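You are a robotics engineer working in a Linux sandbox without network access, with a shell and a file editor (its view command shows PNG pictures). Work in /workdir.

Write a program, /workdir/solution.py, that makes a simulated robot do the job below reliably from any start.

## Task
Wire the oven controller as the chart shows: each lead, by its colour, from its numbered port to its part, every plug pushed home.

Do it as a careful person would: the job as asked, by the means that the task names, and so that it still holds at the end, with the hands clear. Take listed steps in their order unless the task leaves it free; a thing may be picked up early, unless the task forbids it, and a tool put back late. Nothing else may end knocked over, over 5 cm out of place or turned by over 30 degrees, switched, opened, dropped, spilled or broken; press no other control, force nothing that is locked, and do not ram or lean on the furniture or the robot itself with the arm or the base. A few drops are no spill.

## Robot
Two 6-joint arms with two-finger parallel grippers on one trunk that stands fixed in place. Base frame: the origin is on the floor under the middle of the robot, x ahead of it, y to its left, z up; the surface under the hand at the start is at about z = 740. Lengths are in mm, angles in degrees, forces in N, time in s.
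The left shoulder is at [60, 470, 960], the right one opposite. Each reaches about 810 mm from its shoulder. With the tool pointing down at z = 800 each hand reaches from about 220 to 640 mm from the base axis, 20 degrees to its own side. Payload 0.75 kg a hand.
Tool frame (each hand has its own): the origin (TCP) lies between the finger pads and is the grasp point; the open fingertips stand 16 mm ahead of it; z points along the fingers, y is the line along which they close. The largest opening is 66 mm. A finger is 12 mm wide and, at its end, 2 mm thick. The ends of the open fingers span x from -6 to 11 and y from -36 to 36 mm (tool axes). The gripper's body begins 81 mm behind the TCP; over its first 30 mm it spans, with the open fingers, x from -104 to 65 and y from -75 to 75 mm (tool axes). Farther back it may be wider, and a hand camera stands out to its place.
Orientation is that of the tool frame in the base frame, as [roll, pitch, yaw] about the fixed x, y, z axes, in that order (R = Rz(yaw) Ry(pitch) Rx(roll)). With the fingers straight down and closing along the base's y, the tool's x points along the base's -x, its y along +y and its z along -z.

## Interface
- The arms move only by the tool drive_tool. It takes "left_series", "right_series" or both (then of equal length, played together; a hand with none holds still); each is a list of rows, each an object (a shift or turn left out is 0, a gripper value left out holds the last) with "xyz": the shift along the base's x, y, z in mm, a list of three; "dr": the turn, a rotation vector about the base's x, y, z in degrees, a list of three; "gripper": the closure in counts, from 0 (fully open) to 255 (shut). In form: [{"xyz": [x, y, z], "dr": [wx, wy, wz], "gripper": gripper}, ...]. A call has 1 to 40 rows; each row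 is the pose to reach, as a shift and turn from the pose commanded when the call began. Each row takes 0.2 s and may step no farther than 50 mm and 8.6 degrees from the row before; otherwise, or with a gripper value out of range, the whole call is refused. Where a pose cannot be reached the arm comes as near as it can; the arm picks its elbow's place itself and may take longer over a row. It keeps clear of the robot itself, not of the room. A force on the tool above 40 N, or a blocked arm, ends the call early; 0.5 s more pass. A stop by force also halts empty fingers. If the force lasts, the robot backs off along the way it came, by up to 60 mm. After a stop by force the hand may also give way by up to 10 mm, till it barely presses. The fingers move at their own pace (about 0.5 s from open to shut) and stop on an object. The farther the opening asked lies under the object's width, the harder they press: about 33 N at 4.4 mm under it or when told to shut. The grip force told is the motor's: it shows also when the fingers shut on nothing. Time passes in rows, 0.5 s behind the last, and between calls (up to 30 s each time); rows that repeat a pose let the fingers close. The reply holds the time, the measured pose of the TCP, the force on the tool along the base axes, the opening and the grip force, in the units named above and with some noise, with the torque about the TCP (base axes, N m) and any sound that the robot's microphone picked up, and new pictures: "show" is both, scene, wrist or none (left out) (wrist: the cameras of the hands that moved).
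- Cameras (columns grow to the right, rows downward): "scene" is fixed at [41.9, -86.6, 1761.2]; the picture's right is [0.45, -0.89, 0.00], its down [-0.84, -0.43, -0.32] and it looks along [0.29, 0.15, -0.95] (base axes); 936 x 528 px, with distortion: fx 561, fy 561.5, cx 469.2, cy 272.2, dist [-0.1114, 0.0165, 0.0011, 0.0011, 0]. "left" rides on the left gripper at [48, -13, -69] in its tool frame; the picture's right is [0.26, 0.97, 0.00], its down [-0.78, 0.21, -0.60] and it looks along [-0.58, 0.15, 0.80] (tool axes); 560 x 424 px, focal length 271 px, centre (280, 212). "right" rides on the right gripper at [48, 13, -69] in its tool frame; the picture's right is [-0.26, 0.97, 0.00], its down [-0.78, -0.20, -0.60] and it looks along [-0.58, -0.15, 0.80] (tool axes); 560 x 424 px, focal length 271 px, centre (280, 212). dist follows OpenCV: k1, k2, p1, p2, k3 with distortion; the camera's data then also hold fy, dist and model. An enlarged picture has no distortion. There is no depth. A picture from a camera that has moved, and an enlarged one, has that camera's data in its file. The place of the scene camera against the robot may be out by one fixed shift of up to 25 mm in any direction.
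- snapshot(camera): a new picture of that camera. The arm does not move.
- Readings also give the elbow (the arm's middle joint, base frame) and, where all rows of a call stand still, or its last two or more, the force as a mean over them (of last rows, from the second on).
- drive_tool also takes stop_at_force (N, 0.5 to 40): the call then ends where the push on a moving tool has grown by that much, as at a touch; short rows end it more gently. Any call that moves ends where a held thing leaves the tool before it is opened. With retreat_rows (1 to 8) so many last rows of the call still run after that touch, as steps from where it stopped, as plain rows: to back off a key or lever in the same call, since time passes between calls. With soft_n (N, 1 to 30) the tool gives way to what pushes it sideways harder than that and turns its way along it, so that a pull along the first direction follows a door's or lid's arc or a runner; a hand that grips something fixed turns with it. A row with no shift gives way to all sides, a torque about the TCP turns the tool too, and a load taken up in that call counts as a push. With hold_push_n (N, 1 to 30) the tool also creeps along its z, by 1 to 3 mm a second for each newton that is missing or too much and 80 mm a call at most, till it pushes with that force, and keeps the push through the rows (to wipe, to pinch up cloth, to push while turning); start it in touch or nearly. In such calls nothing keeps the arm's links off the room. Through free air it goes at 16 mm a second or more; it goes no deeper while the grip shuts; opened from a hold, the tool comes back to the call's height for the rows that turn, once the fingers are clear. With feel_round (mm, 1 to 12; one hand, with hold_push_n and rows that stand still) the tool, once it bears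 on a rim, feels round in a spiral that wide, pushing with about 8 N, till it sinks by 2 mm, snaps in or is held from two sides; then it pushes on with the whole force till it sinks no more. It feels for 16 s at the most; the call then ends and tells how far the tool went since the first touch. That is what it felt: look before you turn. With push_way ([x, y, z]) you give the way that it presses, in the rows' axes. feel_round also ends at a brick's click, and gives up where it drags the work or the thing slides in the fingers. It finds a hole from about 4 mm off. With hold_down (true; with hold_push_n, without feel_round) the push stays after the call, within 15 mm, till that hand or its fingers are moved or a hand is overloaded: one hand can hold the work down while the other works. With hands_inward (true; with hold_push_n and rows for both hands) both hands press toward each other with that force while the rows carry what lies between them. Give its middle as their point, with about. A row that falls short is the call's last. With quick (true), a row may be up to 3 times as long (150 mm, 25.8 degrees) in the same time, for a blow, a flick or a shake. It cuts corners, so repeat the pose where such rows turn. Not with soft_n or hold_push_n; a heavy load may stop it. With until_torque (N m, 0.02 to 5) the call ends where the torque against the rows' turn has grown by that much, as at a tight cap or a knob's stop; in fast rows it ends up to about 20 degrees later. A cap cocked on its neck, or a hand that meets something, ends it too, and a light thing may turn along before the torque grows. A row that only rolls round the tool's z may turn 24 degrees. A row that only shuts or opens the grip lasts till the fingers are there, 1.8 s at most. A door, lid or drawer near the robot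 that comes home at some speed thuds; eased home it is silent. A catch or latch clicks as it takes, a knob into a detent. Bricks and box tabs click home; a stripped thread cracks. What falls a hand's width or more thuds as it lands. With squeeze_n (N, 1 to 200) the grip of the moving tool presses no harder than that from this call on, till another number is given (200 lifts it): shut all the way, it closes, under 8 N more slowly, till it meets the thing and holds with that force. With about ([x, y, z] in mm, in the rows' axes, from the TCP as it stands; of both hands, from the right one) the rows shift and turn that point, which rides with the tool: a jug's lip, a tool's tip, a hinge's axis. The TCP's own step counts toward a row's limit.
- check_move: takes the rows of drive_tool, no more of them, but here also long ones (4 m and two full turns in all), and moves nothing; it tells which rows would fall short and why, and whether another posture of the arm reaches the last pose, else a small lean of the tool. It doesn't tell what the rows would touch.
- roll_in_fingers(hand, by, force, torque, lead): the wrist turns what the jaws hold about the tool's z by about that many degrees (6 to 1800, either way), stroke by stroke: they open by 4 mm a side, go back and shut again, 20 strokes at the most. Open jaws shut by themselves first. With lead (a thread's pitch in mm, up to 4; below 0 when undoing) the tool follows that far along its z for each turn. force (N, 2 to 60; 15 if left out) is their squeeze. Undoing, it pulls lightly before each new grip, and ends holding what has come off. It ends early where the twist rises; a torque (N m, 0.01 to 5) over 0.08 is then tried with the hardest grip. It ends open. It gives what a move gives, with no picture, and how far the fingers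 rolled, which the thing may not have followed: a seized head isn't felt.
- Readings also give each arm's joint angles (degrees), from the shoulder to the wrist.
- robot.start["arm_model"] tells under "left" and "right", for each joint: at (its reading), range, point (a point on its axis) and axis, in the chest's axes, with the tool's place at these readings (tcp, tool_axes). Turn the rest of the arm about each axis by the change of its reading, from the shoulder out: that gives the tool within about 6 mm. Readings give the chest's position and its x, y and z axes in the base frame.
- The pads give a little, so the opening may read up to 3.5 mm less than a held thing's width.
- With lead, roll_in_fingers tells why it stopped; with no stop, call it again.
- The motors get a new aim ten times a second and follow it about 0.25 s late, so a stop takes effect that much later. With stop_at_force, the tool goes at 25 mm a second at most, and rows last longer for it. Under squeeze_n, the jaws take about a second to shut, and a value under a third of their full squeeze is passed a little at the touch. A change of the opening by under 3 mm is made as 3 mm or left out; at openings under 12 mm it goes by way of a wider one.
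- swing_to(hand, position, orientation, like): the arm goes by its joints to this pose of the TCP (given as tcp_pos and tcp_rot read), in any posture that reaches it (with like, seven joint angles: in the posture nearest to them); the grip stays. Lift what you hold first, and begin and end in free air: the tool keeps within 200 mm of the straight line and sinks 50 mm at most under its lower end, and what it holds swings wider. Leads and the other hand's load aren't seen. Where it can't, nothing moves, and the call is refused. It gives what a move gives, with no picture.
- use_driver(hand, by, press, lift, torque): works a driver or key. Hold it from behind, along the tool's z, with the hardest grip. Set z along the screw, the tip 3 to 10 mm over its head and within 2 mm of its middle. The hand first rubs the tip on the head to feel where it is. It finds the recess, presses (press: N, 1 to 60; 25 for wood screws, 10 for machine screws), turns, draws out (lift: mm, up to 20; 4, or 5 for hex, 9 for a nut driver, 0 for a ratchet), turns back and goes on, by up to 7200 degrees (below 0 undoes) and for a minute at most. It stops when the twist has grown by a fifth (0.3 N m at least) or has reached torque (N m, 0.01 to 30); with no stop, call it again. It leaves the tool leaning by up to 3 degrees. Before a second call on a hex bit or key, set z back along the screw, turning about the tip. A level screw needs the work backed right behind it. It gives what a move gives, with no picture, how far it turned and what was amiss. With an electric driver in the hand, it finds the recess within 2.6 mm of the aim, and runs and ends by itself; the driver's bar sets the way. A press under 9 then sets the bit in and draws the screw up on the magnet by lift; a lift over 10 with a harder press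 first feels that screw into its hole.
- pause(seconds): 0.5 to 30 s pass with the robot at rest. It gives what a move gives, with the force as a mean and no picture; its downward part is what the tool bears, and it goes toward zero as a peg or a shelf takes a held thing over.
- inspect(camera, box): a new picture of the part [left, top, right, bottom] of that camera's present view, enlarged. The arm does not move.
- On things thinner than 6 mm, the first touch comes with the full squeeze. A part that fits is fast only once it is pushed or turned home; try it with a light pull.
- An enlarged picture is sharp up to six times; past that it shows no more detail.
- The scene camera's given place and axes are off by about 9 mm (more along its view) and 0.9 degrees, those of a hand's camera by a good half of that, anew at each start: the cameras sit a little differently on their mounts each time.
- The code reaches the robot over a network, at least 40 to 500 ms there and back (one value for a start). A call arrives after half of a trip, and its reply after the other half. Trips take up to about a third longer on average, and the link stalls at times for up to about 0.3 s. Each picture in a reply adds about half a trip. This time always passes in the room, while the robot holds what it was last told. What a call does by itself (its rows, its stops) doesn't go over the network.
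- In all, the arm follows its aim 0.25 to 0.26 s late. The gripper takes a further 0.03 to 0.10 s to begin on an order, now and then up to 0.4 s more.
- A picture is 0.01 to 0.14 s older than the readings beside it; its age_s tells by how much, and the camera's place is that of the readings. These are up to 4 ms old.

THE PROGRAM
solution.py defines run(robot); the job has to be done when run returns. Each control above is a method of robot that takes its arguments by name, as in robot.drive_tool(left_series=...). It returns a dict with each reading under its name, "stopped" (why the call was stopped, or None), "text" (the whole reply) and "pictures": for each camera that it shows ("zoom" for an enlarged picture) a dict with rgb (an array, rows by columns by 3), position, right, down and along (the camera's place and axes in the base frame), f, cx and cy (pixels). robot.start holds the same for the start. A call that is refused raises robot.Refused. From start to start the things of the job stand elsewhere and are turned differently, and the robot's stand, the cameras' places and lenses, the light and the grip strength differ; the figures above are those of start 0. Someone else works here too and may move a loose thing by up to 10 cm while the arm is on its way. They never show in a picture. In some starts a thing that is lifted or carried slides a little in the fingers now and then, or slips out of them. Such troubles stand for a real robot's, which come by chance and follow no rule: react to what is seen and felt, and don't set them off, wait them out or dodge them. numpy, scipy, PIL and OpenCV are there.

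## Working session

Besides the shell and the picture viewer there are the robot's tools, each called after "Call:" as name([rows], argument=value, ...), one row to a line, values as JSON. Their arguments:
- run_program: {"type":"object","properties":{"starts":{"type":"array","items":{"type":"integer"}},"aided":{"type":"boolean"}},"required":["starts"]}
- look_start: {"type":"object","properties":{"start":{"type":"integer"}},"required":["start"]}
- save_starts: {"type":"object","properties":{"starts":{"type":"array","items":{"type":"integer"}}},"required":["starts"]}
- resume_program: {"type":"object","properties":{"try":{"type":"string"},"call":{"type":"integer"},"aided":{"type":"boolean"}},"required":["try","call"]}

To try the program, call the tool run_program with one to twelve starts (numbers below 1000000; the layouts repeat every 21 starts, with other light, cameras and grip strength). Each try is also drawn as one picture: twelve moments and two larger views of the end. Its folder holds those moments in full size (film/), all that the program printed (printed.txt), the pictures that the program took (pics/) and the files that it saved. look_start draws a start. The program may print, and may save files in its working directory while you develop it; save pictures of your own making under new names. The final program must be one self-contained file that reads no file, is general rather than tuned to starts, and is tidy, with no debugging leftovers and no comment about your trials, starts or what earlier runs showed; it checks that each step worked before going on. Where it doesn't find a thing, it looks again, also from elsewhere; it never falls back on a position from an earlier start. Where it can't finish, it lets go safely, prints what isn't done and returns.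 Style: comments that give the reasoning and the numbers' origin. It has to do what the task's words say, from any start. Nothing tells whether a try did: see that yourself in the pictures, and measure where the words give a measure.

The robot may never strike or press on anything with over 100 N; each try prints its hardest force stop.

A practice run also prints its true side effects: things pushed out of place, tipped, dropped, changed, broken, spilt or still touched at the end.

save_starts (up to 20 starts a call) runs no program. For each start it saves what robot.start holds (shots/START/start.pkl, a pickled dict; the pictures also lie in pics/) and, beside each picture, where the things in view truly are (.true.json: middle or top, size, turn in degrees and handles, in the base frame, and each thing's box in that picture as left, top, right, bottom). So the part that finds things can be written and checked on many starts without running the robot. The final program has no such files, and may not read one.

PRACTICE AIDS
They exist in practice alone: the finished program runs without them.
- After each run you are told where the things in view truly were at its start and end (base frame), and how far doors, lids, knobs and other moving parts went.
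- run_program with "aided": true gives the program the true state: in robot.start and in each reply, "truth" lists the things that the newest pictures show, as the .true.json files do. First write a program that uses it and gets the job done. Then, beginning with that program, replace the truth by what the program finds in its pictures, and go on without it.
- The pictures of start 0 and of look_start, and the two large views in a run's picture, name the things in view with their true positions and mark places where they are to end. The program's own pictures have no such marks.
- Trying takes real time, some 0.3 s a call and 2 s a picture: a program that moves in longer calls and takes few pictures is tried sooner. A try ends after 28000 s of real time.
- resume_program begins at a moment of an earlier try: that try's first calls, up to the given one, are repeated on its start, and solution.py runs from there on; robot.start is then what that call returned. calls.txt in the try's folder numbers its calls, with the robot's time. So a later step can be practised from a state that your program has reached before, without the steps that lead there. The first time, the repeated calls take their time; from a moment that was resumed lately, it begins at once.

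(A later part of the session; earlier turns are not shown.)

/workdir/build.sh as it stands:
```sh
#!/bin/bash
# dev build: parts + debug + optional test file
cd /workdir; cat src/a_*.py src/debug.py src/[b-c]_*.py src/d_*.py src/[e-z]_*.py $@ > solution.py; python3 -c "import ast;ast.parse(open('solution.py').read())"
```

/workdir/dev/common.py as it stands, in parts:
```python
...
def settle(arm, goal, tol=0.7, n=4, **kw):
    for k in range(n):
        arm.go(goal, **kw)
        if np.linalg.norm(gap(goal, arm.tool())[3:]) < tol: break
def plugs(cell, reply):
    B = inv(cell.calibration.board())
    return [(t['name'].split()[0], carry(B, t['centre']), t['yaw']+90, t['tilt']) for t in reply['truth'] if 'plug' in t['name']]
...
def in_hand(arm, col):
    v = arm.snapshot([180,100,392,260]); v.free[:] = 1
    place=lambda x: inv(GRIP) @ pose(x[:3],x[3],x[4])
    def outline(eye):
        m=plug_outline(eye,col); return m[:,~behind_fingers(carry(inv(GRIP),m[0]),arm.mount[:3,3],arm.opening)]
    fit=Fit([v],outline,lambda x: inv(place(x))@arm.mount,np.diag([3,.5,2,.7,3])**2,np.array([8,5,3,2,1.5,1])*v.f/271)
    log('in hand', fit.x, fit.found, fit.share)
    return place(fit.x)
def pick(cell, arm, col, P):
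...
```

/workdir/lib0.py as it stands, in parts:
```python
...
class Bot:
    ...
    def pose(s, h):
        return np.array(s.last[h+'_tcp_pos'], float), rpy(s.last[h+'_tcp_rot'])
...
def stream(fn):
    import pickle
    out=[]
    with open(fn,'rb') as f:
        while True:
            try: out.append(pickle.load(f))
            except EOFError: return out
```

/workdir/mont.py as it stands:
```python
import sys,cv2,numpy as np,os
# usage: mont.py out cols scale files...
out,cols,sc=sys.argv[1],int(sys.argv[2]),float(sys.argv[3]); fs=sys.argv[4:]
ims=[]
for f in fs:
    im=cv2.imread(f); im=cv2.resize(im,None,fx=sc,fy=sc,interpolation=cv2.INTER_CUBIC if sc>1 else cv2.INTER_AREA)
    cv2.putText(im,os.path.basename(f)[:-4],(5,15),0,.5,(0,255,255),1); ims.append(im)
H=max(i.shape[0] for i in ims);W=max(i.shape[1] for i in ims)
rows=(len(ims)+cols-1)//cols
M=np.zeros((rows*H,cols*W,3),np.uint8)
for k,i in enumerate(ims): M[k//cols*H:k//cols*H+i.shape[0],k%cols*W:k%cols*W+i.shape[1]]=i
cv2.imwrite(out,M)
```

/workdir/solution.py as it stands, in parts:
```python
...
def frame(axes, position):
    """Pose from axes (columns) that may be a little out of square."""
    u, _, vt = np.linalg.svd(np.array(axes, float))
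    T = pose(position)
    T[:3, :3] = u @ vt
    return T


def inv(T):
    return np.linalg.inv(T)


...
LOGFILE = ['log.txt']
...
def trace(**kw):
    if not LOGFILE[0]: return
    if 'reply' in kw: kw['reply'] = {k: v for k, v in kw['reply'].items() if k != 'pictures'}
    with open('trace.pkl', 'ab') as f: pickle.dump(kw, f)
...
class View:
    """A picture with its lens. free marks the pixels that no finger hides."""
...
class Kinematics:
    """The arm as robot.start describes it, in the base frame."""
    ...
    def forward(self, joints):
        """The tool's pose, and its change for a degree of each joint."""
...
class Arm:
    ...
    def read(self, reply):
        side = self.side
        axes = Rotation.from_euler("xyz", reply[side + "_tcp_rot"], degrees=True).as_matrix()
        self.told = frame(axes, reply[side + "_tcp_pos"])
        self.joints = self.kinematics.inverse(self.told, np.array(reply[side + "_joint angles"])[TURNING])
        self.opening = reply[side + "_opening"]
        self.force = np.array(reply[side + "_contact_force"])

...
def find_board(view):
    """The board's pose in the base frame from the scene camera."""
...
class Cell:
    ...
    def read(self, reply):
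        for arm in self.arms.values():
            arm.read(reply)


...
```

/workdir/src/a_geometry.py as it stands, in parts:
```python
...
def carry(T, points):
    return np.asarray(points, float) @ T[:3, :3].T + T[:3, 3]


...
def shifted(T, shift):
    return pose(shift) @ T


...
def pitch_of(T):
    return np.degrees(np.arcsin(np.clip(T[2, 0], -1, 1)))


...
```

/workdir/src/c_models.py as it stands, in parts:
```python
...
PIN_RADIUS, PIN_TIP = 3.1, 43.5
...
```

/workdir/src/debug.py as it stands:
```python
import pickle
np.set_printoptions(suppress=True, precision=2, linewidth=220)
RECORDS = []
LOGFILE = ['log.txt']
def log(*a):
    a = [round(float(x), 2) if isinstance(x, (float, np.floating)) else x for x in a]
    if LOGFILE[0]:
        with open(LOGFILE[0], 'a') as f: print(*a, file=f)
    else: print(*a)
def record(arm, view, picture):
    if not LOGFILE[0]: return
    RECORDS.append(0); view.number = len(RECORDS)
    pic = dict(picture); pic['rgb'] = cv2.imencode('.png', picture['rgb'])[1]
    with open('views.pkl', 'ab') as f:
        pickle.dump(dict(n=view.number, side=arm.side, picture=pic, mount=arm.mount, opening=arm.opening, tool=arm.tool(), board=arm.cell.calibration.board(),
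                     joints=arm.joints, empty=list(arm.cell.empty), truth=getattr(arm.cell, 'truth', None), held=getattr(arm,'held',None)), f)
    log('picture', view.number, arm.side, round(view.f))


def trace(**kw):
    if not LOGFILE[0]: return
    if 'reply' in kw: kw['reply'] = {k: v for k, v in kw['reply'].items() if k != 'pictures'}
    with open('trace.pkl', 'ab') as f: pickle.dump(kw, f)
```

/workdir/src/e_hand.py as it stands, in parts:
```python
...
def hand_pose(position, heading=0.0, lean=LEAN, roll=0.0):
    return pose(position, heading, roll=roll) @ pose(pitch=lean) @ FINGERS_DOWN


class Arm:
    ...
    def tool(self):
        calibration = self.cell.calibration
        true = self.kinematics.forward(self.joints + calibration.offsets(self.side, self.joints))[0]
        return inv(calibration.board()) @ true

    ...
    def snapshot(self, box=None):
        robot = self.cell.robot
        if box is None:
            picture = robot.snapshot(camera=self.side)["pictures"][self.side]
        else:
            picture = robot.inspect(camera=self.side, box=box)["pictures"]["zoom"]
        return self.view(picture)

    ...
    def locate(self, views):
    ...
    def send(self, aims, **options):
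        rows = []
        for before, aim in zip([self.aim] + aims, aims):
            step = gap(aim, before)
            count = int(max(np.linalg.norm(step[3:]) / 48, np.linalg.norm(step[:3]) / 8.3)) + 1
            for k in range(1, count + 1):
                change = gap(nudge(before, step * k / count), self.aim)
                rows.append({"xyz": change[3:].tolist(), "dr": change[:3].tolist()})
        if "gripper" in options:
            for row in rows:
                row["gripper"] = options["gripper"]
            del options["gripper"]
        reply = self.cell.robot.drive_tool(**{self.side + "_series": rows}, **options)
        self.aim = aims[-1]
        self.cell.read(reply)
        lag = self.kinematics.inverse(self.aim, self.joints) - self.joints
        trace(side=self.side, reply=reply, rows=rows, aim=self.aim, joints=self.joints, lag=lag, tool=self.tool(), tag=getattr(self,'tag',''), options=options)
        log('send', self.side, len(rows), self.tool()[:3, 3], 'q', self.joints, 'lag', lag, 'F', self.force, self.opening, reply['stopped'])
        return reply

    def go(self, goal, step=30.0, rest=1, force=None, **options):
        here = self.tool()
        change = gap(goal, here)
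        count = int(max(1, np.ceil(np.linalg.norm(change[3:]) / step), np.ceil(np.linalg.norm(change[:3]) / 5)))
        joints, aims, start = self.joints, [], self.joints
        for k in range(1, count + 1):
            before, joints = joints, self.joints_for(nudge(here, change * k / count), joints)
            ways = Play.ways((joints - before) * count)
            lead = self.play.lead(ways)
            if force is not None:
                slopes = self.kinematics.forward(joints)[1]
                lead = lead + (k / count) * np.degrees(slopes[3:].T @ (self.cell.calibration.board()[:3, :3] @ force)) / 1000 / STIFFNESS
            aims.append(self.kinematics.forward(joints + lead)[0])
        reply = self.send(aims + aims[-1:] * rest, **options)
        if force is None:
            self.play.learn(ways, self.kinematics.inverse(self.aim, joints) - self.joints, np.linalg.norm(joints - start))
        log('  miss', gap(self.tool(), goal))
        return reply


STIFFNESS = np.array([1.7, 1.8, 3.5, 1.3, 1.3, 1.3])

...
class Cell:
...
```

```bash
cd /workdir && d=$(ls -d runs/*| tail -1); grep -E '^(TRY|IN|PUSH|in hand|at grasp|plug|locate)' $d/log.txt | cut -c1-200; grep miss $d/log.txt | head -24
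```

```text
locate left [-1.53  0.96  0.1  -1.01 -7.15  1.41] [ 3.54  3.18  3.92 23.62 24.23 13.09] 336 0.99 True
locate right [ 2.98  0.62  0.52  1.18 -0.93  3.25] [ 3.32  3.4   3.73 16.22 12.58 13.34] 319 0.98 True
locate right [ 0.23 -0.    0.24 -1.45 -0.43 -0.17] [0.41 0.3  0.33 1.69 2.21 1.77] 195 0.97 True
locate right [ 0.09  0.04  0.01  0.08  0.44 -0.12] [0.4  0.34 0.39 3.47 1.42 1.64] 194 0.85 True
locate right [-0.12  0.07 -0.11  0.19 -0.07 -0.75] [0.27 0.26 0.31 1.39 1.25 1.4 ] 74 0.76 True
plug [ 2.94  2.33 -0.14 -0.28 -1.72] 76 0.9
at grasp [ 0.32 -0.41  0.43  0.66  3.46  0.81]
in hand [-0.21  0.08  0.68  0.42 -0.98] 47 0.7
locate right [-0.07 -0.03 -0.08 -0.34  0.02 -0.13] [0.2  0.2  0.24 1.02 0.87 0.91] 82 0.95 True
TRY 0 0 before [  -2.18 -299.31   39.75] [-9.3 -6.   3.2] after [   1.39 -299.3    38.05] [-19.   -6.2   6.4]
in hand [ 1.55 -0.2  -0.69  0.5   3.74] 44 0.64
TRY 1 0 before [  -3.21 -299.66   39.76] [-9.4 -3.9  3.2] after [   4.15 -299.55   39.51] [-9.3 -5.6  4.3]
in hand [-1.29  0.23  1.56 -0.32 -1.04] 40 0.6
TRY -1 0 before [  -3.26 -302.07   39.41] [-9.3 -5.4  3.4] after [   3.96 -299.54   38.9 ] [-10.8  -5.2   1.1]
in hand [-1.12  0.21  1.45 -0.15 -0.16] 40 0.6
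TRY 0 1 before [  -3.82 -298.57   40.52] [-9.6 -5.1  3.5] after [   2.2  -300.03   38.72] [-12.   -3.1   3.3]
in hand [-0.1   0.1   0.7   0.17  1.3 ] 40 0.58
TRY 0 -1 before [  -3.21 -300.54   38.62] [-9.8 -6.   3.6] after [   4.73 -299.62   39.05] [-10.5  -5.4   3.4]
in hand [-1.49  0.27  1.73 -0.15 -0.58] 41 0.61
TRY 2 0 before [  -3.86 -299.13   40.14] [-10.1  -6.7   3.8] after [   5.31 -299.28   38.33] [-9.9 -6.6  2.5]
in hand [-1.46  0.55  1.83 -0.85 -0.53] 39 0.58
TRY -2 0 before [  -2.29 -301.71   39.61] [-9.7 -6.1  3.2] after [   1.52 -300.21   38.65] [-14.4  -4.9   2.5]
in hand [0.17 0.09 0.42 0.28 3.55] 46 0.67
TRY 0 2 before [  -2.87 -299.57   42.26] [-10.4  -5.6   3.1] after [   1.82 -299.59   38.63] [-14.5  -5.3   2.9]
in hand [0.09 0.1  0.47 0.11 3.3 ] 40 0.58
TRY 0 -2 before [  -3.19 -299.49   37.37] [-8.5 -5.7  2.9] after [   5.53 -299.82   37.89] [-10.3  -6.1   3.1]
in hand [-1.67  0.28  1.91 -0.19  0.25] 37 0.55
TRY 3 0 before [  -2.71 -297.07   40.86] [-10.1  -6.8   3.3] after [   4.34 -299.39   37.15] [-11.4  -7.7   2.3]
in hand [-1.46  0.53  1.66 -0.81  1.66] 44 0.64
TRY 0 3 before [  -2.83 -298.84   43.02] [-10.4  -5.3   2.9] after [  -0.05 -298.77   40.22] [-19.   -6.3   6.7]
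in hand [-0.22  0.3   0.81 -0.31  5.01] 44 0.64
TRY 0 0 before [  -2.51 -300.71   40.06] [-9.  -5.8  3.6] after [   1.96 -299.21   36.66] [-13.4  -6.2   3. ]
in hand [-0.32  0.26  0.76 -0.35  5.74] 40 0.58
IN 5 [   2.59 -299.32   36.17] [-10.7  -4.1   3.2]
IN 10 [   7.08 -299.39   36.04] [-15.5  -6.1   4. ]
IN 15 [   7.35 -299.24   35.47] [-25.9  -8.7  11.4]
IN 20 [   8.95 -299.27   34.  ] [-33.8 -10.6  14.1]
IN 25 [  13.11 -299.06   32.11] [-35.2 -10.2  15. ]
IN 30 [  16.75 -299.04   29.77] [-35.2 -11.3  13.2]
PUSH 5 [  26.02 -298.48   34.78] [-19.3  -0.8  -9.9] 001, 1.0]]
PUSH 10 [  26.05 -298.32   34.65] [-29.3  -4.1 -11.2] 2, -0.0001, 1.0]]
PUSH 15 [  27.1  -298.62   35.11] [-29.7  -0.2  -9.7] 4, -0.0001, 1.0]]
PUSH 20 [  27.94 -298.93   35.65] [-3.8 -1.9 -0.2] 0.0, 1.0]]
PUSH 25 [  27.94 -298.97   35.73] [ 6.   4.7 -0.9] 0.0, 1.0]]
PUSH 30 [  28.38 -299.02   35.9 ] [-11.1   1.6  -5.9] 0.0, 1.0]]
in hand [-12.08  -0.07   5.85   0.77  -1.43] 30 0.45
  miss [-0.94  0.57  0.56 -0.34 -4.43 -1.74]
  miss [ 0.5  -0.09  0.06 -2.26  4.09  5.85]
  miss [ 0.13  0.53  0.29  0.04 -2.02 -5.05]
  miss [-0.29 -0.02  0.17 -0.23 -1.26 -0.91]
  miss [ 0.21  0.    0.06 -1.82 -0.11  0.98]
  miss [-0.16  0.01 -0.21  0.54 -1.32 -0.27]
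  miss [ 0.12 -0.16  0.5  -0.42  2.61  0.09]
  miss [-0.03  0.38 -0.69 -0.29  0.01 -3.31]
  miss [ 0.06  0.13  0.34 -1.64  0.42  0.5 ]
  miss [ 0.35  0.09 -0.41 -1.81  0.31 -1.36]
  miss [-0.25  0.03  0.15  0.92 -1.5   0.04]
  miss [ 0.12 -0.08 -0.16 -0.35  0.9   0.34]
  miss [ 0.14 -0.13 -0.15  0.79  0.78 -0.35]
  miss [ 0.06  0.23 -0.17 -3.57  0.83 -1.76]
  miss [ 0.04  0.07  0.4  -0.26  1.42  0.01]
  miss [ 0.11 -0.16  0.42  0.95  1.18  0.68]
  miss [ 0.12  0.21 -0.55  0.29 -0.66 -0.34]
  miss [ 0.14  0.27 -0.43 -0.16 -0.34 -0.03]
  miss [ 0.06 -0.07 -0.07 -0.86 -0.51 -0.55]
  miss [-0.15 -0.01  0.21  0.17  0.19 -0.95]
  miss [-0.16  0.11  0.2   1.47 -0.09 -0.12]
  miss [ 0.21 -0.01 -0.12 -0.91 -1.11  0.18]
  miss [ 0.22 -0.05 -0.11 -0.27 -1.02 -0.62]
  miss [-0.03  0.1   0.19 -1.02  1.31 -1.02]
```

```bash
cd /workdir && d=$(ls -d runs/*| tail -1); ls $d/pics/*.png | tail -8; python3 mont.py tmp/m.png 3 0.8 $(ls $d/pics/*.png | tail -6); tail -32 $d/log.txt | grep -v miss | cut -c1-220
```

```text
runs/008_start11/pics/081_zoom.png
runs/008_start11/pics/088_zoom.png
runs/008_start11/pics/095_zoom.png
runs/008_start11/pics/102_zoom.png
runs/008_start11/pics/122_zoom.png
runs/008_start11/pics/126_right.png
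runs/008_start11/pics/127_zoom.png
runs/008_start11/pics/129_right.png
send right 2 [ -19.34 -298.53   46.24] q [ 30.69  28.13 112.12 -38.77  23.04  62.55] lag [-1.06 -1.4  -1.68 -2.56 -1.13  1.68] F [-19.3  -0.8  -9.9] 12.5 None
PUSH 5 [  26.02 -298.48   34.78] [-19.3  -0.8  -9.9] 001, 1.0]]
send right 2 [ -19.29 -298.42   46.17] q [ 30.64  28.14 112.08 -38.36  22.99  62.11] lag [-1.56 -1.82 -2.14 -3.21 -1.4   2.12] F [-29.3  -4.1 -11.2] 12.5 None
PUSH 10 [  26.05 -298.32   34.65] [-29.3  -4.1 -11.2] 2, -0.0001, 1.0]]
send right 2 [ -18.28 -298.55   46.49] q [ 30.53  28.14 112.06 -38.56  22.77  62.56] lag [-2.   -2.23 -2.63 -3.25 -1.48  1.81] F [-29.7  -0.2  -9.7] 12.8 None
PUSH 15 [  27.1  -298.62   35.11] [-29.7  -0.2  -9.7] 4, -0.0001, 1.0]]
send right 2 [ -17.41 -299.13   47.15] q [ 30.32  28.11 111.87 -37.63  22.89  61.09] lag [-2.34 -2.6  -2.93 -4.43 -1.44  3.14] F [-3.8 -1.9 -0.2] 12.5 stopped in row 2 (right hand): the force on the tool passed its limit
PUSH 20 [  27.94 -298.93   35.65] [-3.8 -1.9 -0.2] 0.0, 1.0]]
stops so far: 1, the hardest at 40 N
stopped in row 2 (right hand): the force on the tool passed its limit at 40 N (the readings are from after the stop); the commanded pose is now the measured one
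send right 2 [ -17.47 -299.27   47.01] q [ 30.38  28.08 112.09 -38.65  22.62  61.97] lag [-2.94 -2.98 -2.59 -3.64 -1.83  2.4 ] F [ 6.   4.7 -0.9] 12.5 None
PUSH 25 [  27.94 -298.97   35.73] [ 6.   4.7 -0.9] 0.0, 1.0]]
stops so far: 1, the hardest at 40 N
send right 2 [ -17.01 -299.06   47.26] q [ 30.29  28.09 111.95 -37.97  22.62  61.76] lag [-3.41 -3.4  -4.03 -4.56 -1.79  2.61] F [-11.1   1.6  -5.9] 12.5 None
PUSH 30 [  28.38 -299.02   35.9 ] [-11.1   1.6  -5.9] 0.0, 1.0]]
stops so far: 1, the hardest at 40 N
picture 20 right 716
in hand [-12.08  -0.07   5.85   0.77  -1.43] 30 0.45
send right 3 [ -21.52 -299.37   45.24] q [ 30.7   28.08 112.3  -38.04  23.31  61.81] lag [-0.4  -0.95 -0.35 -3.05 -0.63  2.57] F [24.6 -3.3 13.1] 12.5 None
send right 4 [ -43.48 -293.71   25.16] q [ 32.75  29.83 113.48 -36.56  24.09  61.63] lag [-2.44 -2.7  -1.54 -4.53 -1.41  2.75] F [1.8 1.1 1.7] 34.6 None
picture 21 right 271
picture 22 right 716
send right 4 [ -74.76 -296.52   60.25] q [ 34.99  21.69 118.22 -31.18  29.49  58.4 ] lag [-2.87 -4.37 -2.19 -3.18 -1.21  0.86] F [ 9.4  6.1 -8.7] 34.6 None
picture 23 right 271
```

View /workdir/tmp/m.png

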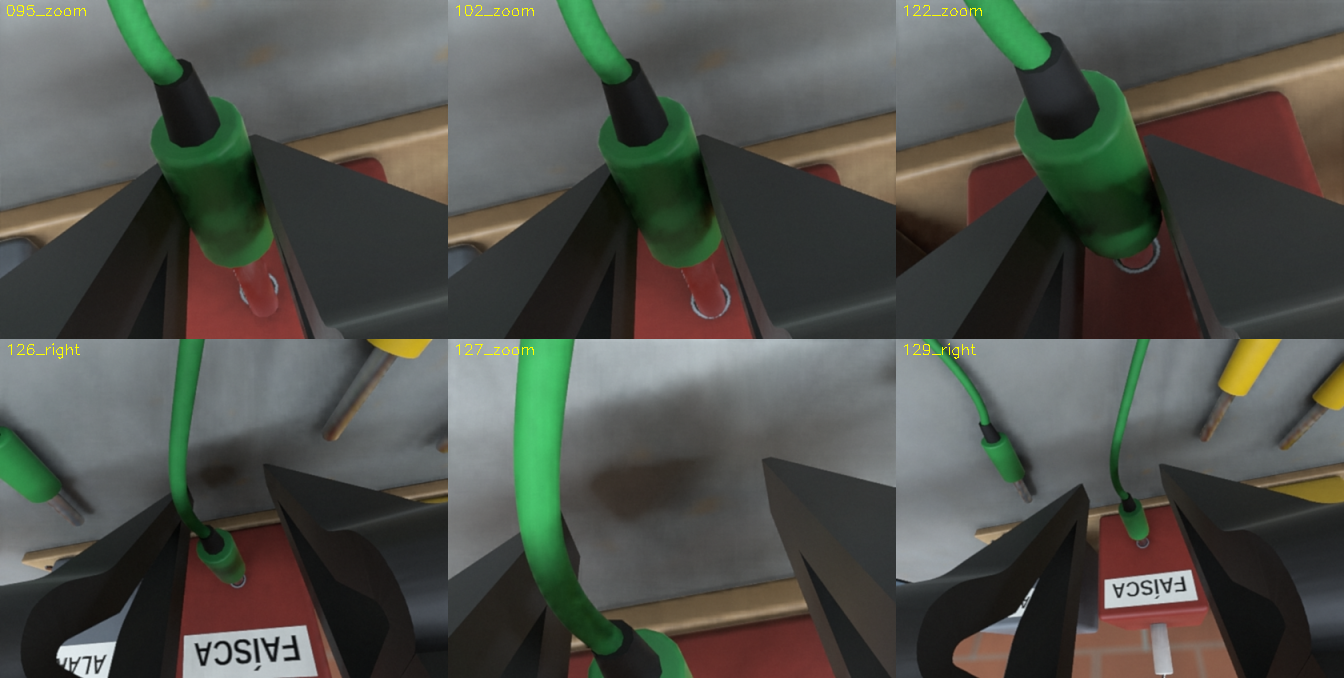

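```bash
cd /workdir && cat > dev/t11.py <<'EOF'
import re,pickle,sys
exec(open('solution.py').read())
from lib0 import stream
run=sys.argv[1]
n=int(run.split('start')[1]); st=pickle.load(open(f'shots/{n%21}/start.pkl','rb'))
chest = frame(np.transpose(st["chest axes"]), st["chest position"])
tr=stream(run+'/trace.pkl')
print(tr[-1]['reply'].keys())
print(set(l.split(':')[0] for t in tr for l in t['reply']['text'].split('\n')))
for t in tr[int(sys.argv[2]):]:
    s=t['side'];K=Kinematics(st['arm_model'][s],chest); r=t['reply']
    T,J=K.forward(t['joints']); 
    F=np.array(r[s+'_contact_force']); tau=-np.degrees(J[3:].T@F)/1000
    print(t['tool'][:3,3],'lag',t['lag'],'F',F,r[s+'_torque'],'tauF',tau, r[s+'_grasp_force'])
EOF
python3 dev/t11.py runs/008_start11 -17
```

```text
dict_keys(['stopped', 'text', 'time_s', 'left_tcp_pos', 'left_tcp_rot', 'left_contact_force', 'left_torque', 'left_opening', 'left_grasp_force', 'left_joint angles', 'left_elbow', 'right_tcp_pos', 'right_tcp_rot', 'right_contact_force', 'right_torque', 'right_opening', 'right_grasp_force', 'right_joint angles', 'right_elbow', "right joints allow a turn about the tool's z of", 'chest position', 'chest axes', 'stops so far', 'truth'])
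{'left_grasp_force', 'chest axes', 'right_contact_force', 'right_grasp_force', 'right_joint angles', 'right_torque', 'left_contact_force', 'right_opening', 'right_elbow', 'right_mean force', 'left_tcp_rot', 'left_opening', 'stopped in row 2 (right hand)', 'right_tcp_rot', 'chest position', 'left_torque', 'left_mean force', 'time_s', "right joints allow a turn about the tool's z of", 'left_joint angles', 'left_elbow', 'left_tcp_pos', 'stops so far', 'right_tcp_pos'}
[ -54.44 -300.97   51.87] lag [-0.02  1.45 -1.07 -1.41 -0.36  1.84] F [-10.4  -6.    3.6] [0.03, -0.05, 0.08] tauF [ 0.34 -0.49 -4.13 -0.43 -1.57 -0.  ] 32.8
[ -48.93 -300.29   50.45] lag [-0.11  1.32 -1.18 -0.78 -0.06  1.17] F [-10.5  -5.8   4. ] [0.11, -0.08, 0.09] tauF [ 0.27 -0.31 -4.01 -0.42 -1.55 -0.  ] 32.9
[ -42.8  -299.22   47.5 ] lag [-0.31  0.91 -1.05 -1.78 -0.26  1.82] F [-10.7  -4.1   3.2] [0.18, 0.0, 0.07] tauF [-0.42 -0.55 -3.89 -0.48 -1.34 -0.  ] 33.1
[ -38.32 -299.22   47.36] lag [-0.37  0.95 -1.16 -1.52 -0.25  1.42] F [-15.5  -6.1   4. ] [0.25, -0.11, 0.18] tauF [-0.51 -1.08 -5.81 -0.7  -2.02 -0.  ] 32.4
[ -37.96 -299.06   47.09] lag [-0.73  1.31 -1.79 -1.7  -0.47  1.31] F [-25.9  -8.7  11.4] [0.23, -0.08, 0.24] tauF [-1.45  0.4  -8.17 -1.06 -3.06 -0.  ] 33.0
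[ -36.25 -299.09   46.06] lag [-0.9   1.41 -2.06 -2.54 -1.18  2.01] F [-33.8 -10.6  14.1] [0.16, 0.06, 0.17] tauF [ -2.18   0.23 -10.71  -1.43  -4.04  -0.  ] 32.9
[ -32.11 -298.81   44.09] lag [-1.22  1.11 -2.09 -1.81 -1.49  0.53] F [-35.2 -10.2  15. ] [0.05, 0.24, -0.21] tauF [ -2.57   0.45 -10.86  -1.54  -4.06  -0.  ] 33.4
[ -28.35 -298.65   42.19] lag [-1.22  0.89 -1.95 -2.07 -1.74  1.32] F [-35.2 -11.3  13.2] [-0.11, 0.09, 0.1] tauF [ -2.09  -0.49 -11.55  -1.54  -4.49  -0.  ] 33.0
[ -19.34 -298.53   46.24] lag [-1.06 -1.4  -1.68 -2.56 -1.13  1.68] F [-19.3  -0.8  -9.9] [-0.45, 0.28, -0.05] tauF [-3.35 -7.49 -9.59 -1.51 -1.98 -0.  ] 32.7
[ -19.29 -298.42   46.17] lag [-1.56 -1.82 -2.14 -3.21 -1.4   2.12] F [-29.3  -4.1 -11.2] [-0.27, 0.15, 0.01] tauF [ -3.88  -9.88 -14.16  -2.06  -3.45  -0.  ] 33.0
[ -18.28 -298.55   46.49] lag [-2.   -2.23 -2.63 -3.25 -1.48  1.81] F [-29.7  -0.2  -9.7] [-0.42, 0.45, -0.3] tauF [ -5.58  -8.91 -13.1   -2.15  -2.72  -0.  ] 33.3
[ -17.41 -299.13   47.15] lag [-2.34 -2.6  -2.93 -4.43 -1.44  3.14] F [-3.8 -1.9 -0.2] [-0.03, -0.17, 0.07] tauF [ 0.07 -0.83 -1.79 -0.18 -0.66 -0.  ] 33.0
[ -17.47 -299.27   47.01] lag [-2.94 -2.98 -2.59 -3.64 -1.83  2.4 ] F [ 6.   4.7 -0.9] [-0.3, 0.06, -0.1] tauF [-0.83  0.9   2.86  0.19  1.29  0.  ] 33.1
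[ -17.01 -299.06   47.26] lag [-3.41 -3.4  -4.03 -4.56 -1.79  2.61] F [-11.1   1.6  -5.9] [0.2, 0.08, 0.13] tauF [-2.78 -4.23 -5.16 -0.92 -0.82  0.  ] 33.0
[ -21.52 -299.37   45.24] lag [-0.4  -0.95 -0.35 -3.05 -0.63  2.57] F [24.6 -3.3 13.1] [0.42, -0.3, -0.05] tauF [ 6.04  9.36 11.43  2.1   1.82 -0.  ] 32.9
[ -43.48 -293.71   25.16] lag [-2.44 -2.7  -1.54 -4.53 -1.41  2.75] F [1.8 1.1 1.7] [0.24, -0.12, 0.15] tauF [-0.08  1.15  1.3   0.13  0.38  0.  ] 0.1
[ -74.76 -296.52   60.25] lag [-2.87 -4.37 -2.19 -3.18 -1.21  0.86] F [ 9.4  6.1 -8.7] [0.24, -0.18, 0.13] tauF [-0.41 -1.75  2.57  0.18  1.77  0.  ] 0.2
```

```bash
cd /workdir && cat > dev/t12.py <<'EOF'
import re,pickle,sys
exec(open('solution.py').read())
from lib0 import stream
for run,sl in (('runs/008_start11',slice(8,-6)),('runs/007_start11',slice(2,None)),('runs/007_start3',slice(2,None))):
    n=int(run.split('start')[1]); st=pickle.load(open(f'shots/{n%21}/start.pkl','rb'))
    chest = frame(np.transpose(st["chest axes"]), st["chest position"])
    tr=stream(run+'/trace.pkl')[sl]
    for mode in ('pinv','full',0.3,0.1,'first3'):
        A=[];b=[];TT=[]
        for t in tr:
            s=t['side'];K=Kinematics(st['arm_model'][s],chest); r=t['reply']
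            T,J=K.forward(t['joints']); Jv=np.degrees(J[3:])/1000; Jw=J[:3]
            if mode=='pinv': M=np.linalg.pinv(Jv.T)
            elif mode=='full': M=np.linalg.inv(np.vstack([Jv,Jw]).T)[:3]
            elif mode=='first3': M=np.c_[np.linalg.inv(Jv[:,:3].T),np.zeros((3,3))]
            else:
                B=np.vstack([Jv,Jw]); M=np.linalg.solve(B@B.T+np.diag([0,0,0,1,1,1])/mode,B)[:3]
            A.append(np.hstack([-M*t['lag'],np.eye(3)])); b.append(r[s+'_contact_force'])
        a=np.vstack(A);b=np.ravel(b)
        x=np.linalg.solve(a.T@a+1e-3*np.eye(9),a.T@b)
        print(run,mode,x,(a@x-b).reshape(-1,3).std(0))
EOF
python3 dev/t12.py
```

```text
runs/008_start11 pinv [ 0.81  1.6   6.08  7.13  1.46  3.79 12.45  2.35 -7.6 ] [2.41 2.35 3.01]
runs/008_start11 full [ 2.57  1.75  4.01 -0.    0.18 -0.3   9.12  4.03  1.43] [2.58 1.93 2.4 ]
runs/008_start11 0.3 [ -0.16   1.88   5.83   9.46   2.28  11.37  11.97   4.08 -10.31] [2.25 2.09 2.61]
runs/008_start11 0.1 [-0.03  1.73  6.06  9.8   1.46 17.41 12.55  4.   -9.22] [2.35 2.27 2.8 ]
runs/008_start11 first3 [ 1.68  1.22  4.87  0.    0.    0.    5.67  2.95 -5.77] [2.87 2.33 3.3 ]
runs/007_start11 pinv [ 0.89  1.81  4.52  1.38  1.71  0.11 10.14  4.24 -6.35] [1.97 2.01 1.72]
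runs/007_start11 full [ 0.79  1.72  3.16 -0.17 -0.05  0.07  9.62  7.2  -2.66] [2.13 1.81 1.42]
runs/007_start11 0.3 [ 0.91  1.8   4.46  1.2   1.79  0.68 10.11  4.74 -6.07] [1.98 1.88 1.63]
runs/007_start11 0.1 [ 0.91  1.81  4.5   1.31  1.75  0.81 10.13  4.42 -6.25] [1.98 1.96 1.69]
runs/007_start11 first3 [ 0.68  1.71  3.49  0.    0.    0.    9.54  5.22 -6.97] [2.13 1.94 1.99]
runs/007_start3 pinv [ 1.71  1.95  4.51  1.89  2.27 -3.54 10.13  4.45 -6.39] [1.58 2.15 1.98]
runs/007_start3 full [ 1.58  1.9   3.3   0.07  0.09 -0.08 10.85  7.91 -2.74] [1.82 1.74 1.32]
runs/007_start3 0.3 [ 1.14  1.97  4.51  2.52  2.3   4.99 10.11  5.49 -6.34] [1.58 2.04 1.83]
runs/007_start3 0.1 [ 1.21  1.97  4.53  2.96  2.3  10.67 10.03  5.09 -6.56] [1.57 2.11 1.91]
runs/007_start3 first3 [ 1.36  1.82  3.55  0.    0.    0.   10.28  5.85 -7.45] [1.82 2.01 2.27]
```

```bash
cd /workdir && python3 - <<'EOF'
s=open('src/e_hand.py').read()
s=s.replace("STIFFNESS = np.array([1.7, 1.8, 3.5, 1.3, 1.3, 1.3])","STIFFNESS = np.array([2.3, 1.9, 4.0, 1.3, 2.0, 1.3])")
s=s.replace("""        self.cell.read(reply)
        lag""","""        self.cell.read(reply)
        if reply["stopped"]:
            self.aim = self.told.copy()
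        lag""")
s=s.replace("(k / count) * np.degrees","np.degrees")
open('src/e_hand.py','w').write(s)
EOF
cat > dev/x4.py <<'EOF'
def run(robot):
    cell = Cell(robot); arm = cell.arms['right']
    for p,l in (((-160,-150,150),10),((-130,-330,110),25)):
        arm.go(hand_pose(p,0,l)); arm.locate([arm.snapshot()])
    col,c,hd,_ = [p for p in plugs(cell, robot.start) if p[0]=='green'][0]
    P = pose(c, hd) @ pose((-9.5,0,0)); P[2,3] = 7
    pick(cell, arm, col, P)
    H = in_hand(arm, col)
    at = lambda x, dy=0, dz=0: pose((x-PIN_TIP, -300+dy, 40+dz)) @ inv(H)
    tip = lambda: carry(arm.tool() @ H, [PIN_TIP,0,0])
    settle(arm, at(-25), 2); arm.go(at(-12)); arm.locate([arm.snapshot()])
    arm.go(at(-7)); arm.go(at(-2))
    f = 0
    for k in range(30):
        x = tip()[0]
        r = arm.go(at(x+2.5), force=np.array([f,0,0.]))
        log('PUSH', f, tip(), pitch_of(arm.tool() @ H), arm.force, [l for l in r['text'].split('\n') if 'heard' in l or 'sound' in l or 'click' in l], [p[1] for p in plugs(cell, r) if p[0]==col and p[1][2]>20])
        if tip()[0] - x < 1: f += 2.5
        if k % 4 == 3: in_hand(arm, col)
        if arm.force[0] < -35 or r['stopped']: break
    in_hand(arm, col)
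    arm.go(arm.tool(), force=np.zeros(3)); arm.send([arm.aim]*4, gripper=120); arm.snapshot(); arm.snapshot([180,100,392,260])
    arm.go(shifted(arm.tool(), (-25,0,50))); arm.snapshot()
    arm.go(hand_pose((-30,-240,70),0,10)); arm.snapshot()
EOF
./build.sh dev/common.py dev/x4.py
```

```text
(no output)
```

Call:
run_program(starts=[11], aided=true)

```text
start 11: the program ran to its end; ended at 48 s after 49 calls; force stops 1, the hardest at 40 N; side effects: none; picture: runs/009_start11/film.png
truly, at the start (base frame, mm): red lead middle [323.0, 230.0, 743.0]; red plug middle [423.0, 314.0, 747.0], turned -62.0 degrees; red plug middle [449.0, 269.0, 747.0], turned -62.0 degrees; white lead middle [312.0, 176.0, 745.0]; white plug middle [440.0, 145.0, 747.0], turned -114.0 degrees; white plug middle [421.0, 99.0, 747.0], turned -110.0 degrees; blue lead middle [324.0, 9.0, 743.0]; blue plug middle [447.0, -34.0, 747.0], turned -121.0 degrees; blue plug middle [421.0, -78.0, 747.0], turned -121.0 degrees; yellow lead middle [301.0, -144.0, 743.0]; yellow plug middle [430.0, -172.0, 747.0], turned -113.0 degrees; yellow plug middle [410.0, -219.0, 747.0], turned -113.0 degrees; green lead middle [314.0, -292.0, 743.0]; green plug middle [444.0, -301.0, 747.0], turned -105.0 degrees; green plug middle [431.0, -351.0, 747.0], turned -105.0 degrees
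truly, at the end (base frame, mm): red lead middle [323.0, 230.0, 743.0]; red plug middle [423.0, 314.0, 747.0], turned -62.0 degrees; red plug middle [449.0, 269.0, 747.0], turned -62.0 degrees; white lead middle [312.0, 176.0, 745.0]; white plug middle [440.0, 145.0, 747.0], turned -114.0 degrees; white plug middle [421.0, 99.0, 747.0], turned -110.0 degrees; blue lead middle [324.0, 9.0, 743.0]; blue plug middle [447.0, -34.0, 747.0], turned -121.0 degrees; blue plug middle [421.0, -78.0, 747.0], turned -121.0 degrees; yellow lead middle [301.0, -144.0, 743.0]; yellow plug middle [430.0, -172.0, 747.0], turned -113.0 degrees; yellow plug middle [410.0, -219.0, 747.0], turned -113.0 degrees; green lead middle [336.0, -291.0, 750.0]; green plug middle [491.0, -280.0, 780.0], turned -90.0 degrees; green plug middle [431.0, -351.0, 747.0], turned -105.0 degrees
```

```bash
cd /workdir && d=$(ls -d runs/*| tail -1); grep -E '^(TRY|IN|PUSH|in hand|at grasp|plug)' $d/log.txt | cut -c1-200; python3 mont.py tmp/m.png 3 0.8 $(ls $d/pics/*.png | tail -6)
```

```text
plug [ 3.59  2.74 -0.48 -0.19 -1.45] 75 0.89
at grasp [-0.07 -0.15  0.36  0.94  1.47  0.63]
in hand [-0.61  0.04  0.72 -0.19 -0.73] 45 0.67
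PUSH 0 [   1.25 -299.83   39.9 ] -0.11 [-9.9 -4.3  3.5] [] [array([ -35.25, -302.08,   38.11])]
PUSH 0 [   3.91 -299.78   40.02] 0.0 [-10.   -4.6   4.1] [] [array([ -33.25, -302.09,   38.11])]
PUSH 0 [   5.88 -300.03   40.39] 0.02 [-10.9  -3.5   3.7] [] [array([ -31.25, -302.1 ,   38.11])]
PUSH 0 [   7.82 -299.94   40.33] 0.03 [-10.5  -4.9   3.5] [] [array([ -29.25, -302.11,   38.11])]
in hand [-2.97  0.51  2.84 -1.06 -5.25] 30 0.46
PUSH 0 [   9.99 -300.03   40.23] -0.06 [-12.5  -6.4   3.9] [] [array([ -27.25, -302.12,   38.11])]
PUSH 0 [  10.94 -299.57   39.74] -0.25 [-15.2  -6.   10.4] [] [array([ -26.25, -302.13,   38.11])]
PUSH 2.5 [  11.89 -299.24   39.34] -0.33 [-22.1  -9.1   7. ] [] [array([ -25.25, -302.13,   38.11])]
PUSH 5.0 [  15.22 -299.65   40.03] 0.07 [-18.6  -6.8   2.1] [] [array([ -22.25, -302.15,   38.11])]
in hand [-0.22 -0.01  0.32  0.19  1.21] 34 0.49
PUSH 5.0 [  17.34 -299.71   39.89] -0.3 [-21.9  -6.    3.5] [] [array([ -20.25, -302.16,   38.11])]
PUSH 5.0 [  17.76 -299.64   39.81] -0.3 [-25.2  -6.7   6. ] [] [array([ -19.25, -302.17,   38.11])]
PUSH 7.5 [  20.   -299.58   40.07] -0.11 [-23.5  -3.1   8.5] [] [array([ -17.25, -302.18,   39.11])]
PUSH 7.5 [  20.21 -299.44   39.89] -0.4 [-32.4  -9.8   7.5] [] [array([ -17.25, -302.18,   39.11])]
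in hand [-0.5   0.06  0.43  0.4   0.77] 32 0.46
PUSH 10.0 [  22.59 -299.03   39.94] -0.26 [-26.4  -6.2   6.4] [] [array([ -15.25, -302.19,   39.11])]
PUSH 10.0 [  24.03 -299.18   40.14] -0.16 [-29.6  -7.2   6.1] [] [array([ -13.25, -302.2 ,   39.11])]
PUSH 10.0 [  24.83 -299.07   40.1 ] -0.06 [-28.5  -5.7   4.2] [] [array([ -13.25, -302.2 ,   39.11])]
PUSH 12.5 [  27.66 -299.1    40.37] -0.15 [-28.6  -7.9   0.7] [] [array([ -10.25, -302.22,   39.11])]
in hand [-0.5   0.02  0.38  0.15  0.61] 29 0.42
PUSH 12.5 [  30.13 -299.07   40.24] -0.13 [-33.4  -8.2   3.1] ['heard: snap'] [array([  -7.25, -302.24,   39.11])]
PUSH 12.5 [  30.04 -299.44   40.21] -0.5 [-5.2 -2.9  1.6] [] [array([  -7.25, -302.24,   39.11])]
in hand [-0.59  0.04  0.41  0.2   0.89] 29 0.42
```

View /workdir/tmp/m.png

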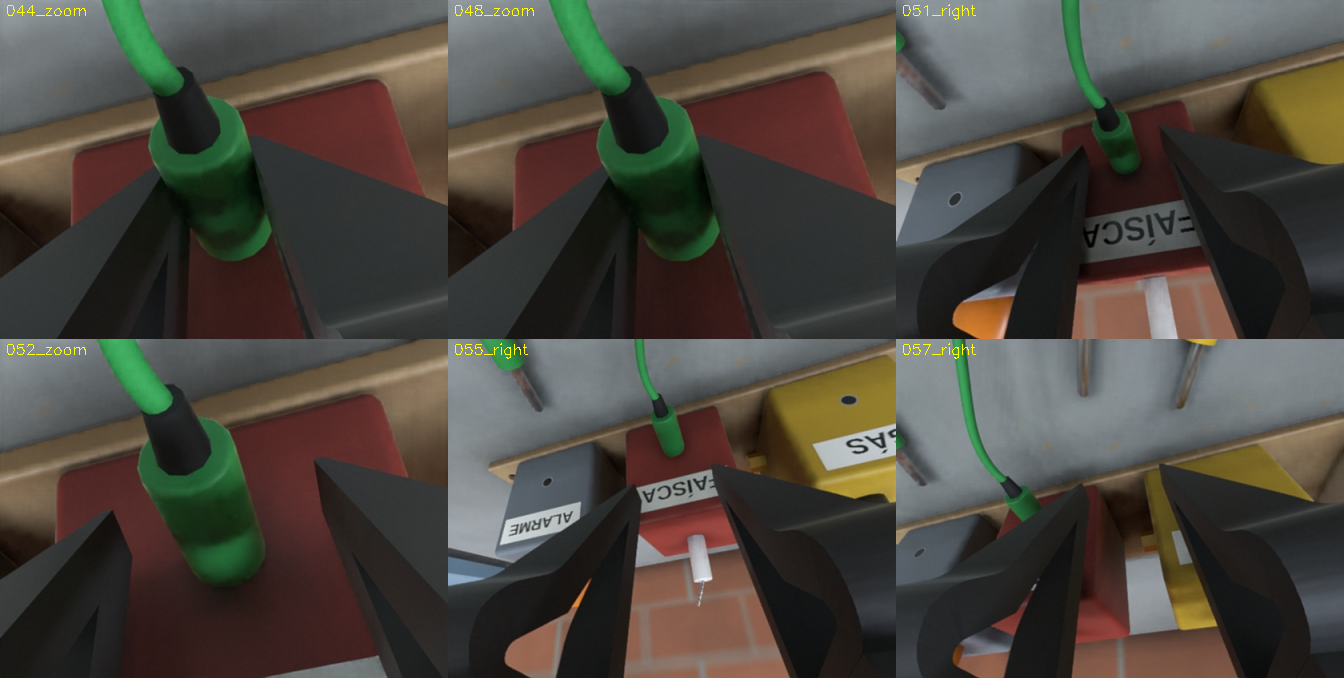

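```bash
cd /workdir
ls runs/009_start11/film; python3 - <<'EOF'
import pickle,numpy as np
for n in range(20):
    st=pickle.load(open(f'/workdir/shots/{n}/start.pkl','rb')); p=st['pictures']['scene']
    print(n,np.round(p['position']),np.round(p['along'],2),np.round(p['right'],2),round(p['f']),p['rgb'].shape)
EOF
```

```text
00_0s.png
01_6s.png
02_12s.png
03_12s.png
04_18s.png
05_23s.png
06_29s.png
07_34s.png
08_40s.png
09_40s.png
10_46s.png
11_48s.png
0 [  42.  -87. 1761.] [ 0.29  0.15 -0.95] [ 0.45 -0.89  0.  ] 561 (528, 936, 3)
1 [ 167. -389. 1642.] [ 0.2   0.5  -0.84] [ 0.93 -0.36  0.  ] 552 (528, 936, 3)
2 [  92.  883. 1707.] [ 0.25 -0.67 -0.7 ] [-0.94 -0.35  0.  ] 668 (528, 936, 3)
3 [ 356. -638. 1517.] [ 0.03  0.64 -0.76] [ 1.   -0.05  0.  ] 558 (528, 936, 3)
4 [ 114.  668. 1376.] [ 0.4  -0.69 -0.6 ] [-0.87 -0.5   0.  ] 560 (528, 936, 3)
5 [ 299.  784. 1367.] [ 0.09 -0.83 -0.56] [-0.99 -0.1   0.  ] 624 (528, 936, 3)
6 [ -130. -1143.  2006.] [ 0.27  0.67 -0.69] [ 0.93 -0.37  0.  ] 668 (528, 936, 3)
7 [ 130. -670. 1504.] [ 0.22  0.68 -0.7 ] [ 0.95 -0.3   0.  ] 579 (528, 936, 3)
8 [  84. 1175. 2023.] [ 0.21 -0.67 -0.71] [-0.95 -0.3   0.  ] 668 (528, 936, 3)
9 [ 167.  714. 1522.] [ 0.28 -0.62 -0.74] [-0.91 -0.41  0.  ] 584 (528, 936, 3)
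10 [  70. -676. 1882.] [ 0.22  0.54 -0.81] [ 0.93 -0.38  0.  ] 668 (528, 936, 3)
11 [-208. -417. 1509.] [ 0.57  0.5  -0.65] [ 0.66 -0.75  0.  ] 639 (528, 936, 3)
12 [ 354.  559. 1658.] [ 0.14 -0.47 -0.87] [-0.96 -0.28  0.  ] 598 (528, 936, 3)
13 [ 196.  840. 1368.] [ 0.25 -0.77 -0.58] [-0.95 -0.3   0.  ] 568 (528, 936, 3)
14 [ 350.  931. 1776.] [ 0.06 -0.69 -0.72] [-1.   -0.08  0.  ] 668 (528, 936, 3)
15 [ 177.  782. 1892.] [ 0.17 -0.52 -0.83] [-0.95 -0.31  0.  ] 668 (528, 936, 3)
16 [-211. 1073. 1357.] [ 0.48 -0.77 -0.42] [-0.85 -0.53  0.  ] 668 (528, 936, 3)
17 [ -92.  343. 1555.] [ 0.48 -0.39 -0.79] [-0.63 -0.78  0.  ] 537 (528, 936, 3)
18 [  99.  718. 1365.] [ 0.43 -0.69 -0.58] [-0.85 -0.53  0.  ] 559 (528, 936, 3)
19 [  68. 1111. 2194.] [ 0.2  -0.57 -0.79] [-0.94 -0.33  0.  ] 668 (528, 936, 3)
```

View /workdir/runs/009_start11/film.png

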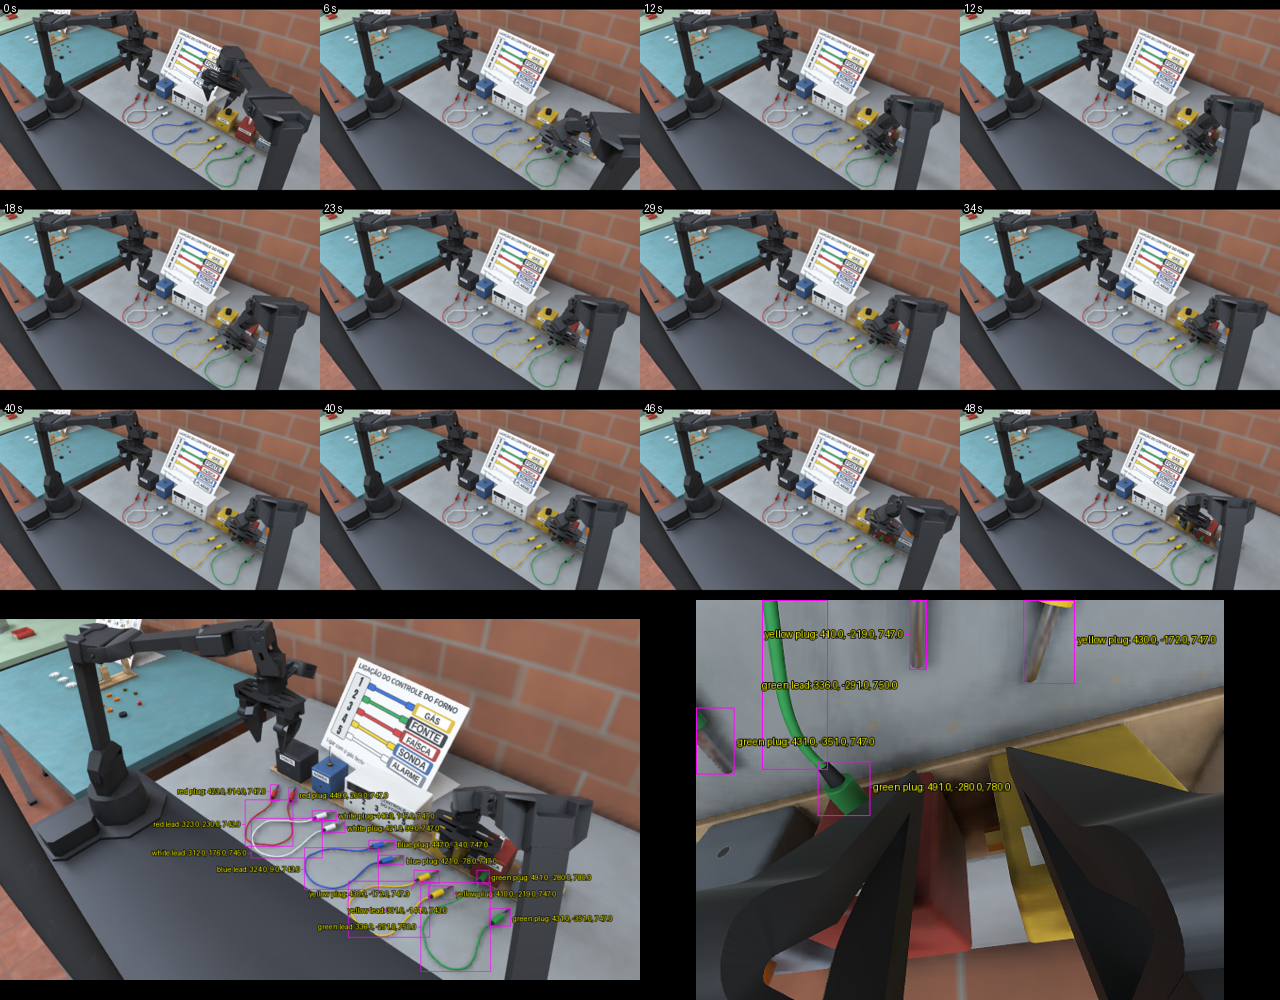

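```bash
cd /workdir
cat dev/t6.py; cat > dev/t13.py <<'EOF'
import pickle,time
exec(open('solution.py').read()); LOGFILE[0]=None
log=lambda *a:None
class R: pass
out={}
for n in range(20):
    st=pickle.load(open(f'shots/{n}/start.pkl','rb'))
    res=[find_board(View(st['pictures'][c])) for c in ('scene','left','right')]
    print(n,*[np.r_[p[:2],h,v].round() for p,h,v in res])
EOF
python3 dev/t13.py
```

```text
import sys,pickle,time; sys.path.insert(0,'/workdir')
import solution as S
from solution import *
LOGFILE[0]=None
class R: pass
for st in range(20):
    r=R(); r.start=pickle.load(open(f'/workdir/shots/{st}/start.pkl','rb')); t=time.time()
    L=[]; S.log=lambda *a:L.append(a)
    c=Cell(r); print(st,L[0][1],round(L[0][2],1),int(L[0][3]),'|',[(a[-2],round(a[-1],2)) for a in L if a[0]=='mount'],[a[-3:] for a in L if a[0]=='locate'],c.calibration.state[:4],round(time.time()-t,1))
0 [531.  14.  11. 117.] [314. 418.   3.  86.] [331.   5. -11.  70.]
1 [530. 109.  -1. 197.] [371. 495.   3.  70.] [322.  31.   6.  72.]
2 [544.  69.   0. 215.] [516.  15.   2.  81.] [ 319. -312.  -14.   60.]
3 [477.  31.   1. 182.] [490.  19.   3.  80.] [361. -46.   3.  57.]
4 [483.   9.  -0. 309.] [482.  33.  -1.  84.] [305. -49.   9.  64.]
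5 [503.  42.   1. 250.] [300. 376.   6.  81.] [306. -40.   9.  73.]
6 [483.  32.  -0. 172.] [335. 448.  -0.  74.] [339.  32. -10.  66.]
7 [484.  10.   1. 159.] [511.   1.   1.  81.] [310. -56.   8.  74.]
8 [507.  40.   1. 227.] [305. 394.   4.  83.] [348. -99.   8.  64.]
9 [542. 161.  -0. 171.] [315. 425.  10.  74.] [322.  21.   8.  72.]
10 [532.  51.  -0. 246.] [564.  58.   1. 107.] [381. -96.  -7.  87.]
11 [497.  17.   1. 337.] [510.  27.  -0. 103.] [ 348. -320.  -15.   64.]
12 [506.  19.  -0. 218.] [477. -18.  -5. 168.] [253.  -6.   3.  75.]
13 [531. 119.  -0. 310.] [538. 119.  -2. 120.] [337. 174. -11.  79.]
14 [541.  28.  -0. 209.] [563.  20.   1. 139.] [315. -45.  11.  64.]
15 [548.  68.  -0. 233.] [538.  54.  -1.  87.] [564.  67.   5.  91.]
16 [549.  92.   0. 319.] [548. 121.   0. 122.] [544. 100.  -3.  88.]
17 [470.  46.  -0. 122.] [506.  42.  -2.  94.] [402.  11. -14.  59.]
18 [536.  76.  -0. 266.] [295. 389.   5.  71.] [311. -50.   8.  69.]
19 [535. 157.   1. 197.] [527. 124.  -6. 132.] [271.  68.  -2.  74.]
```

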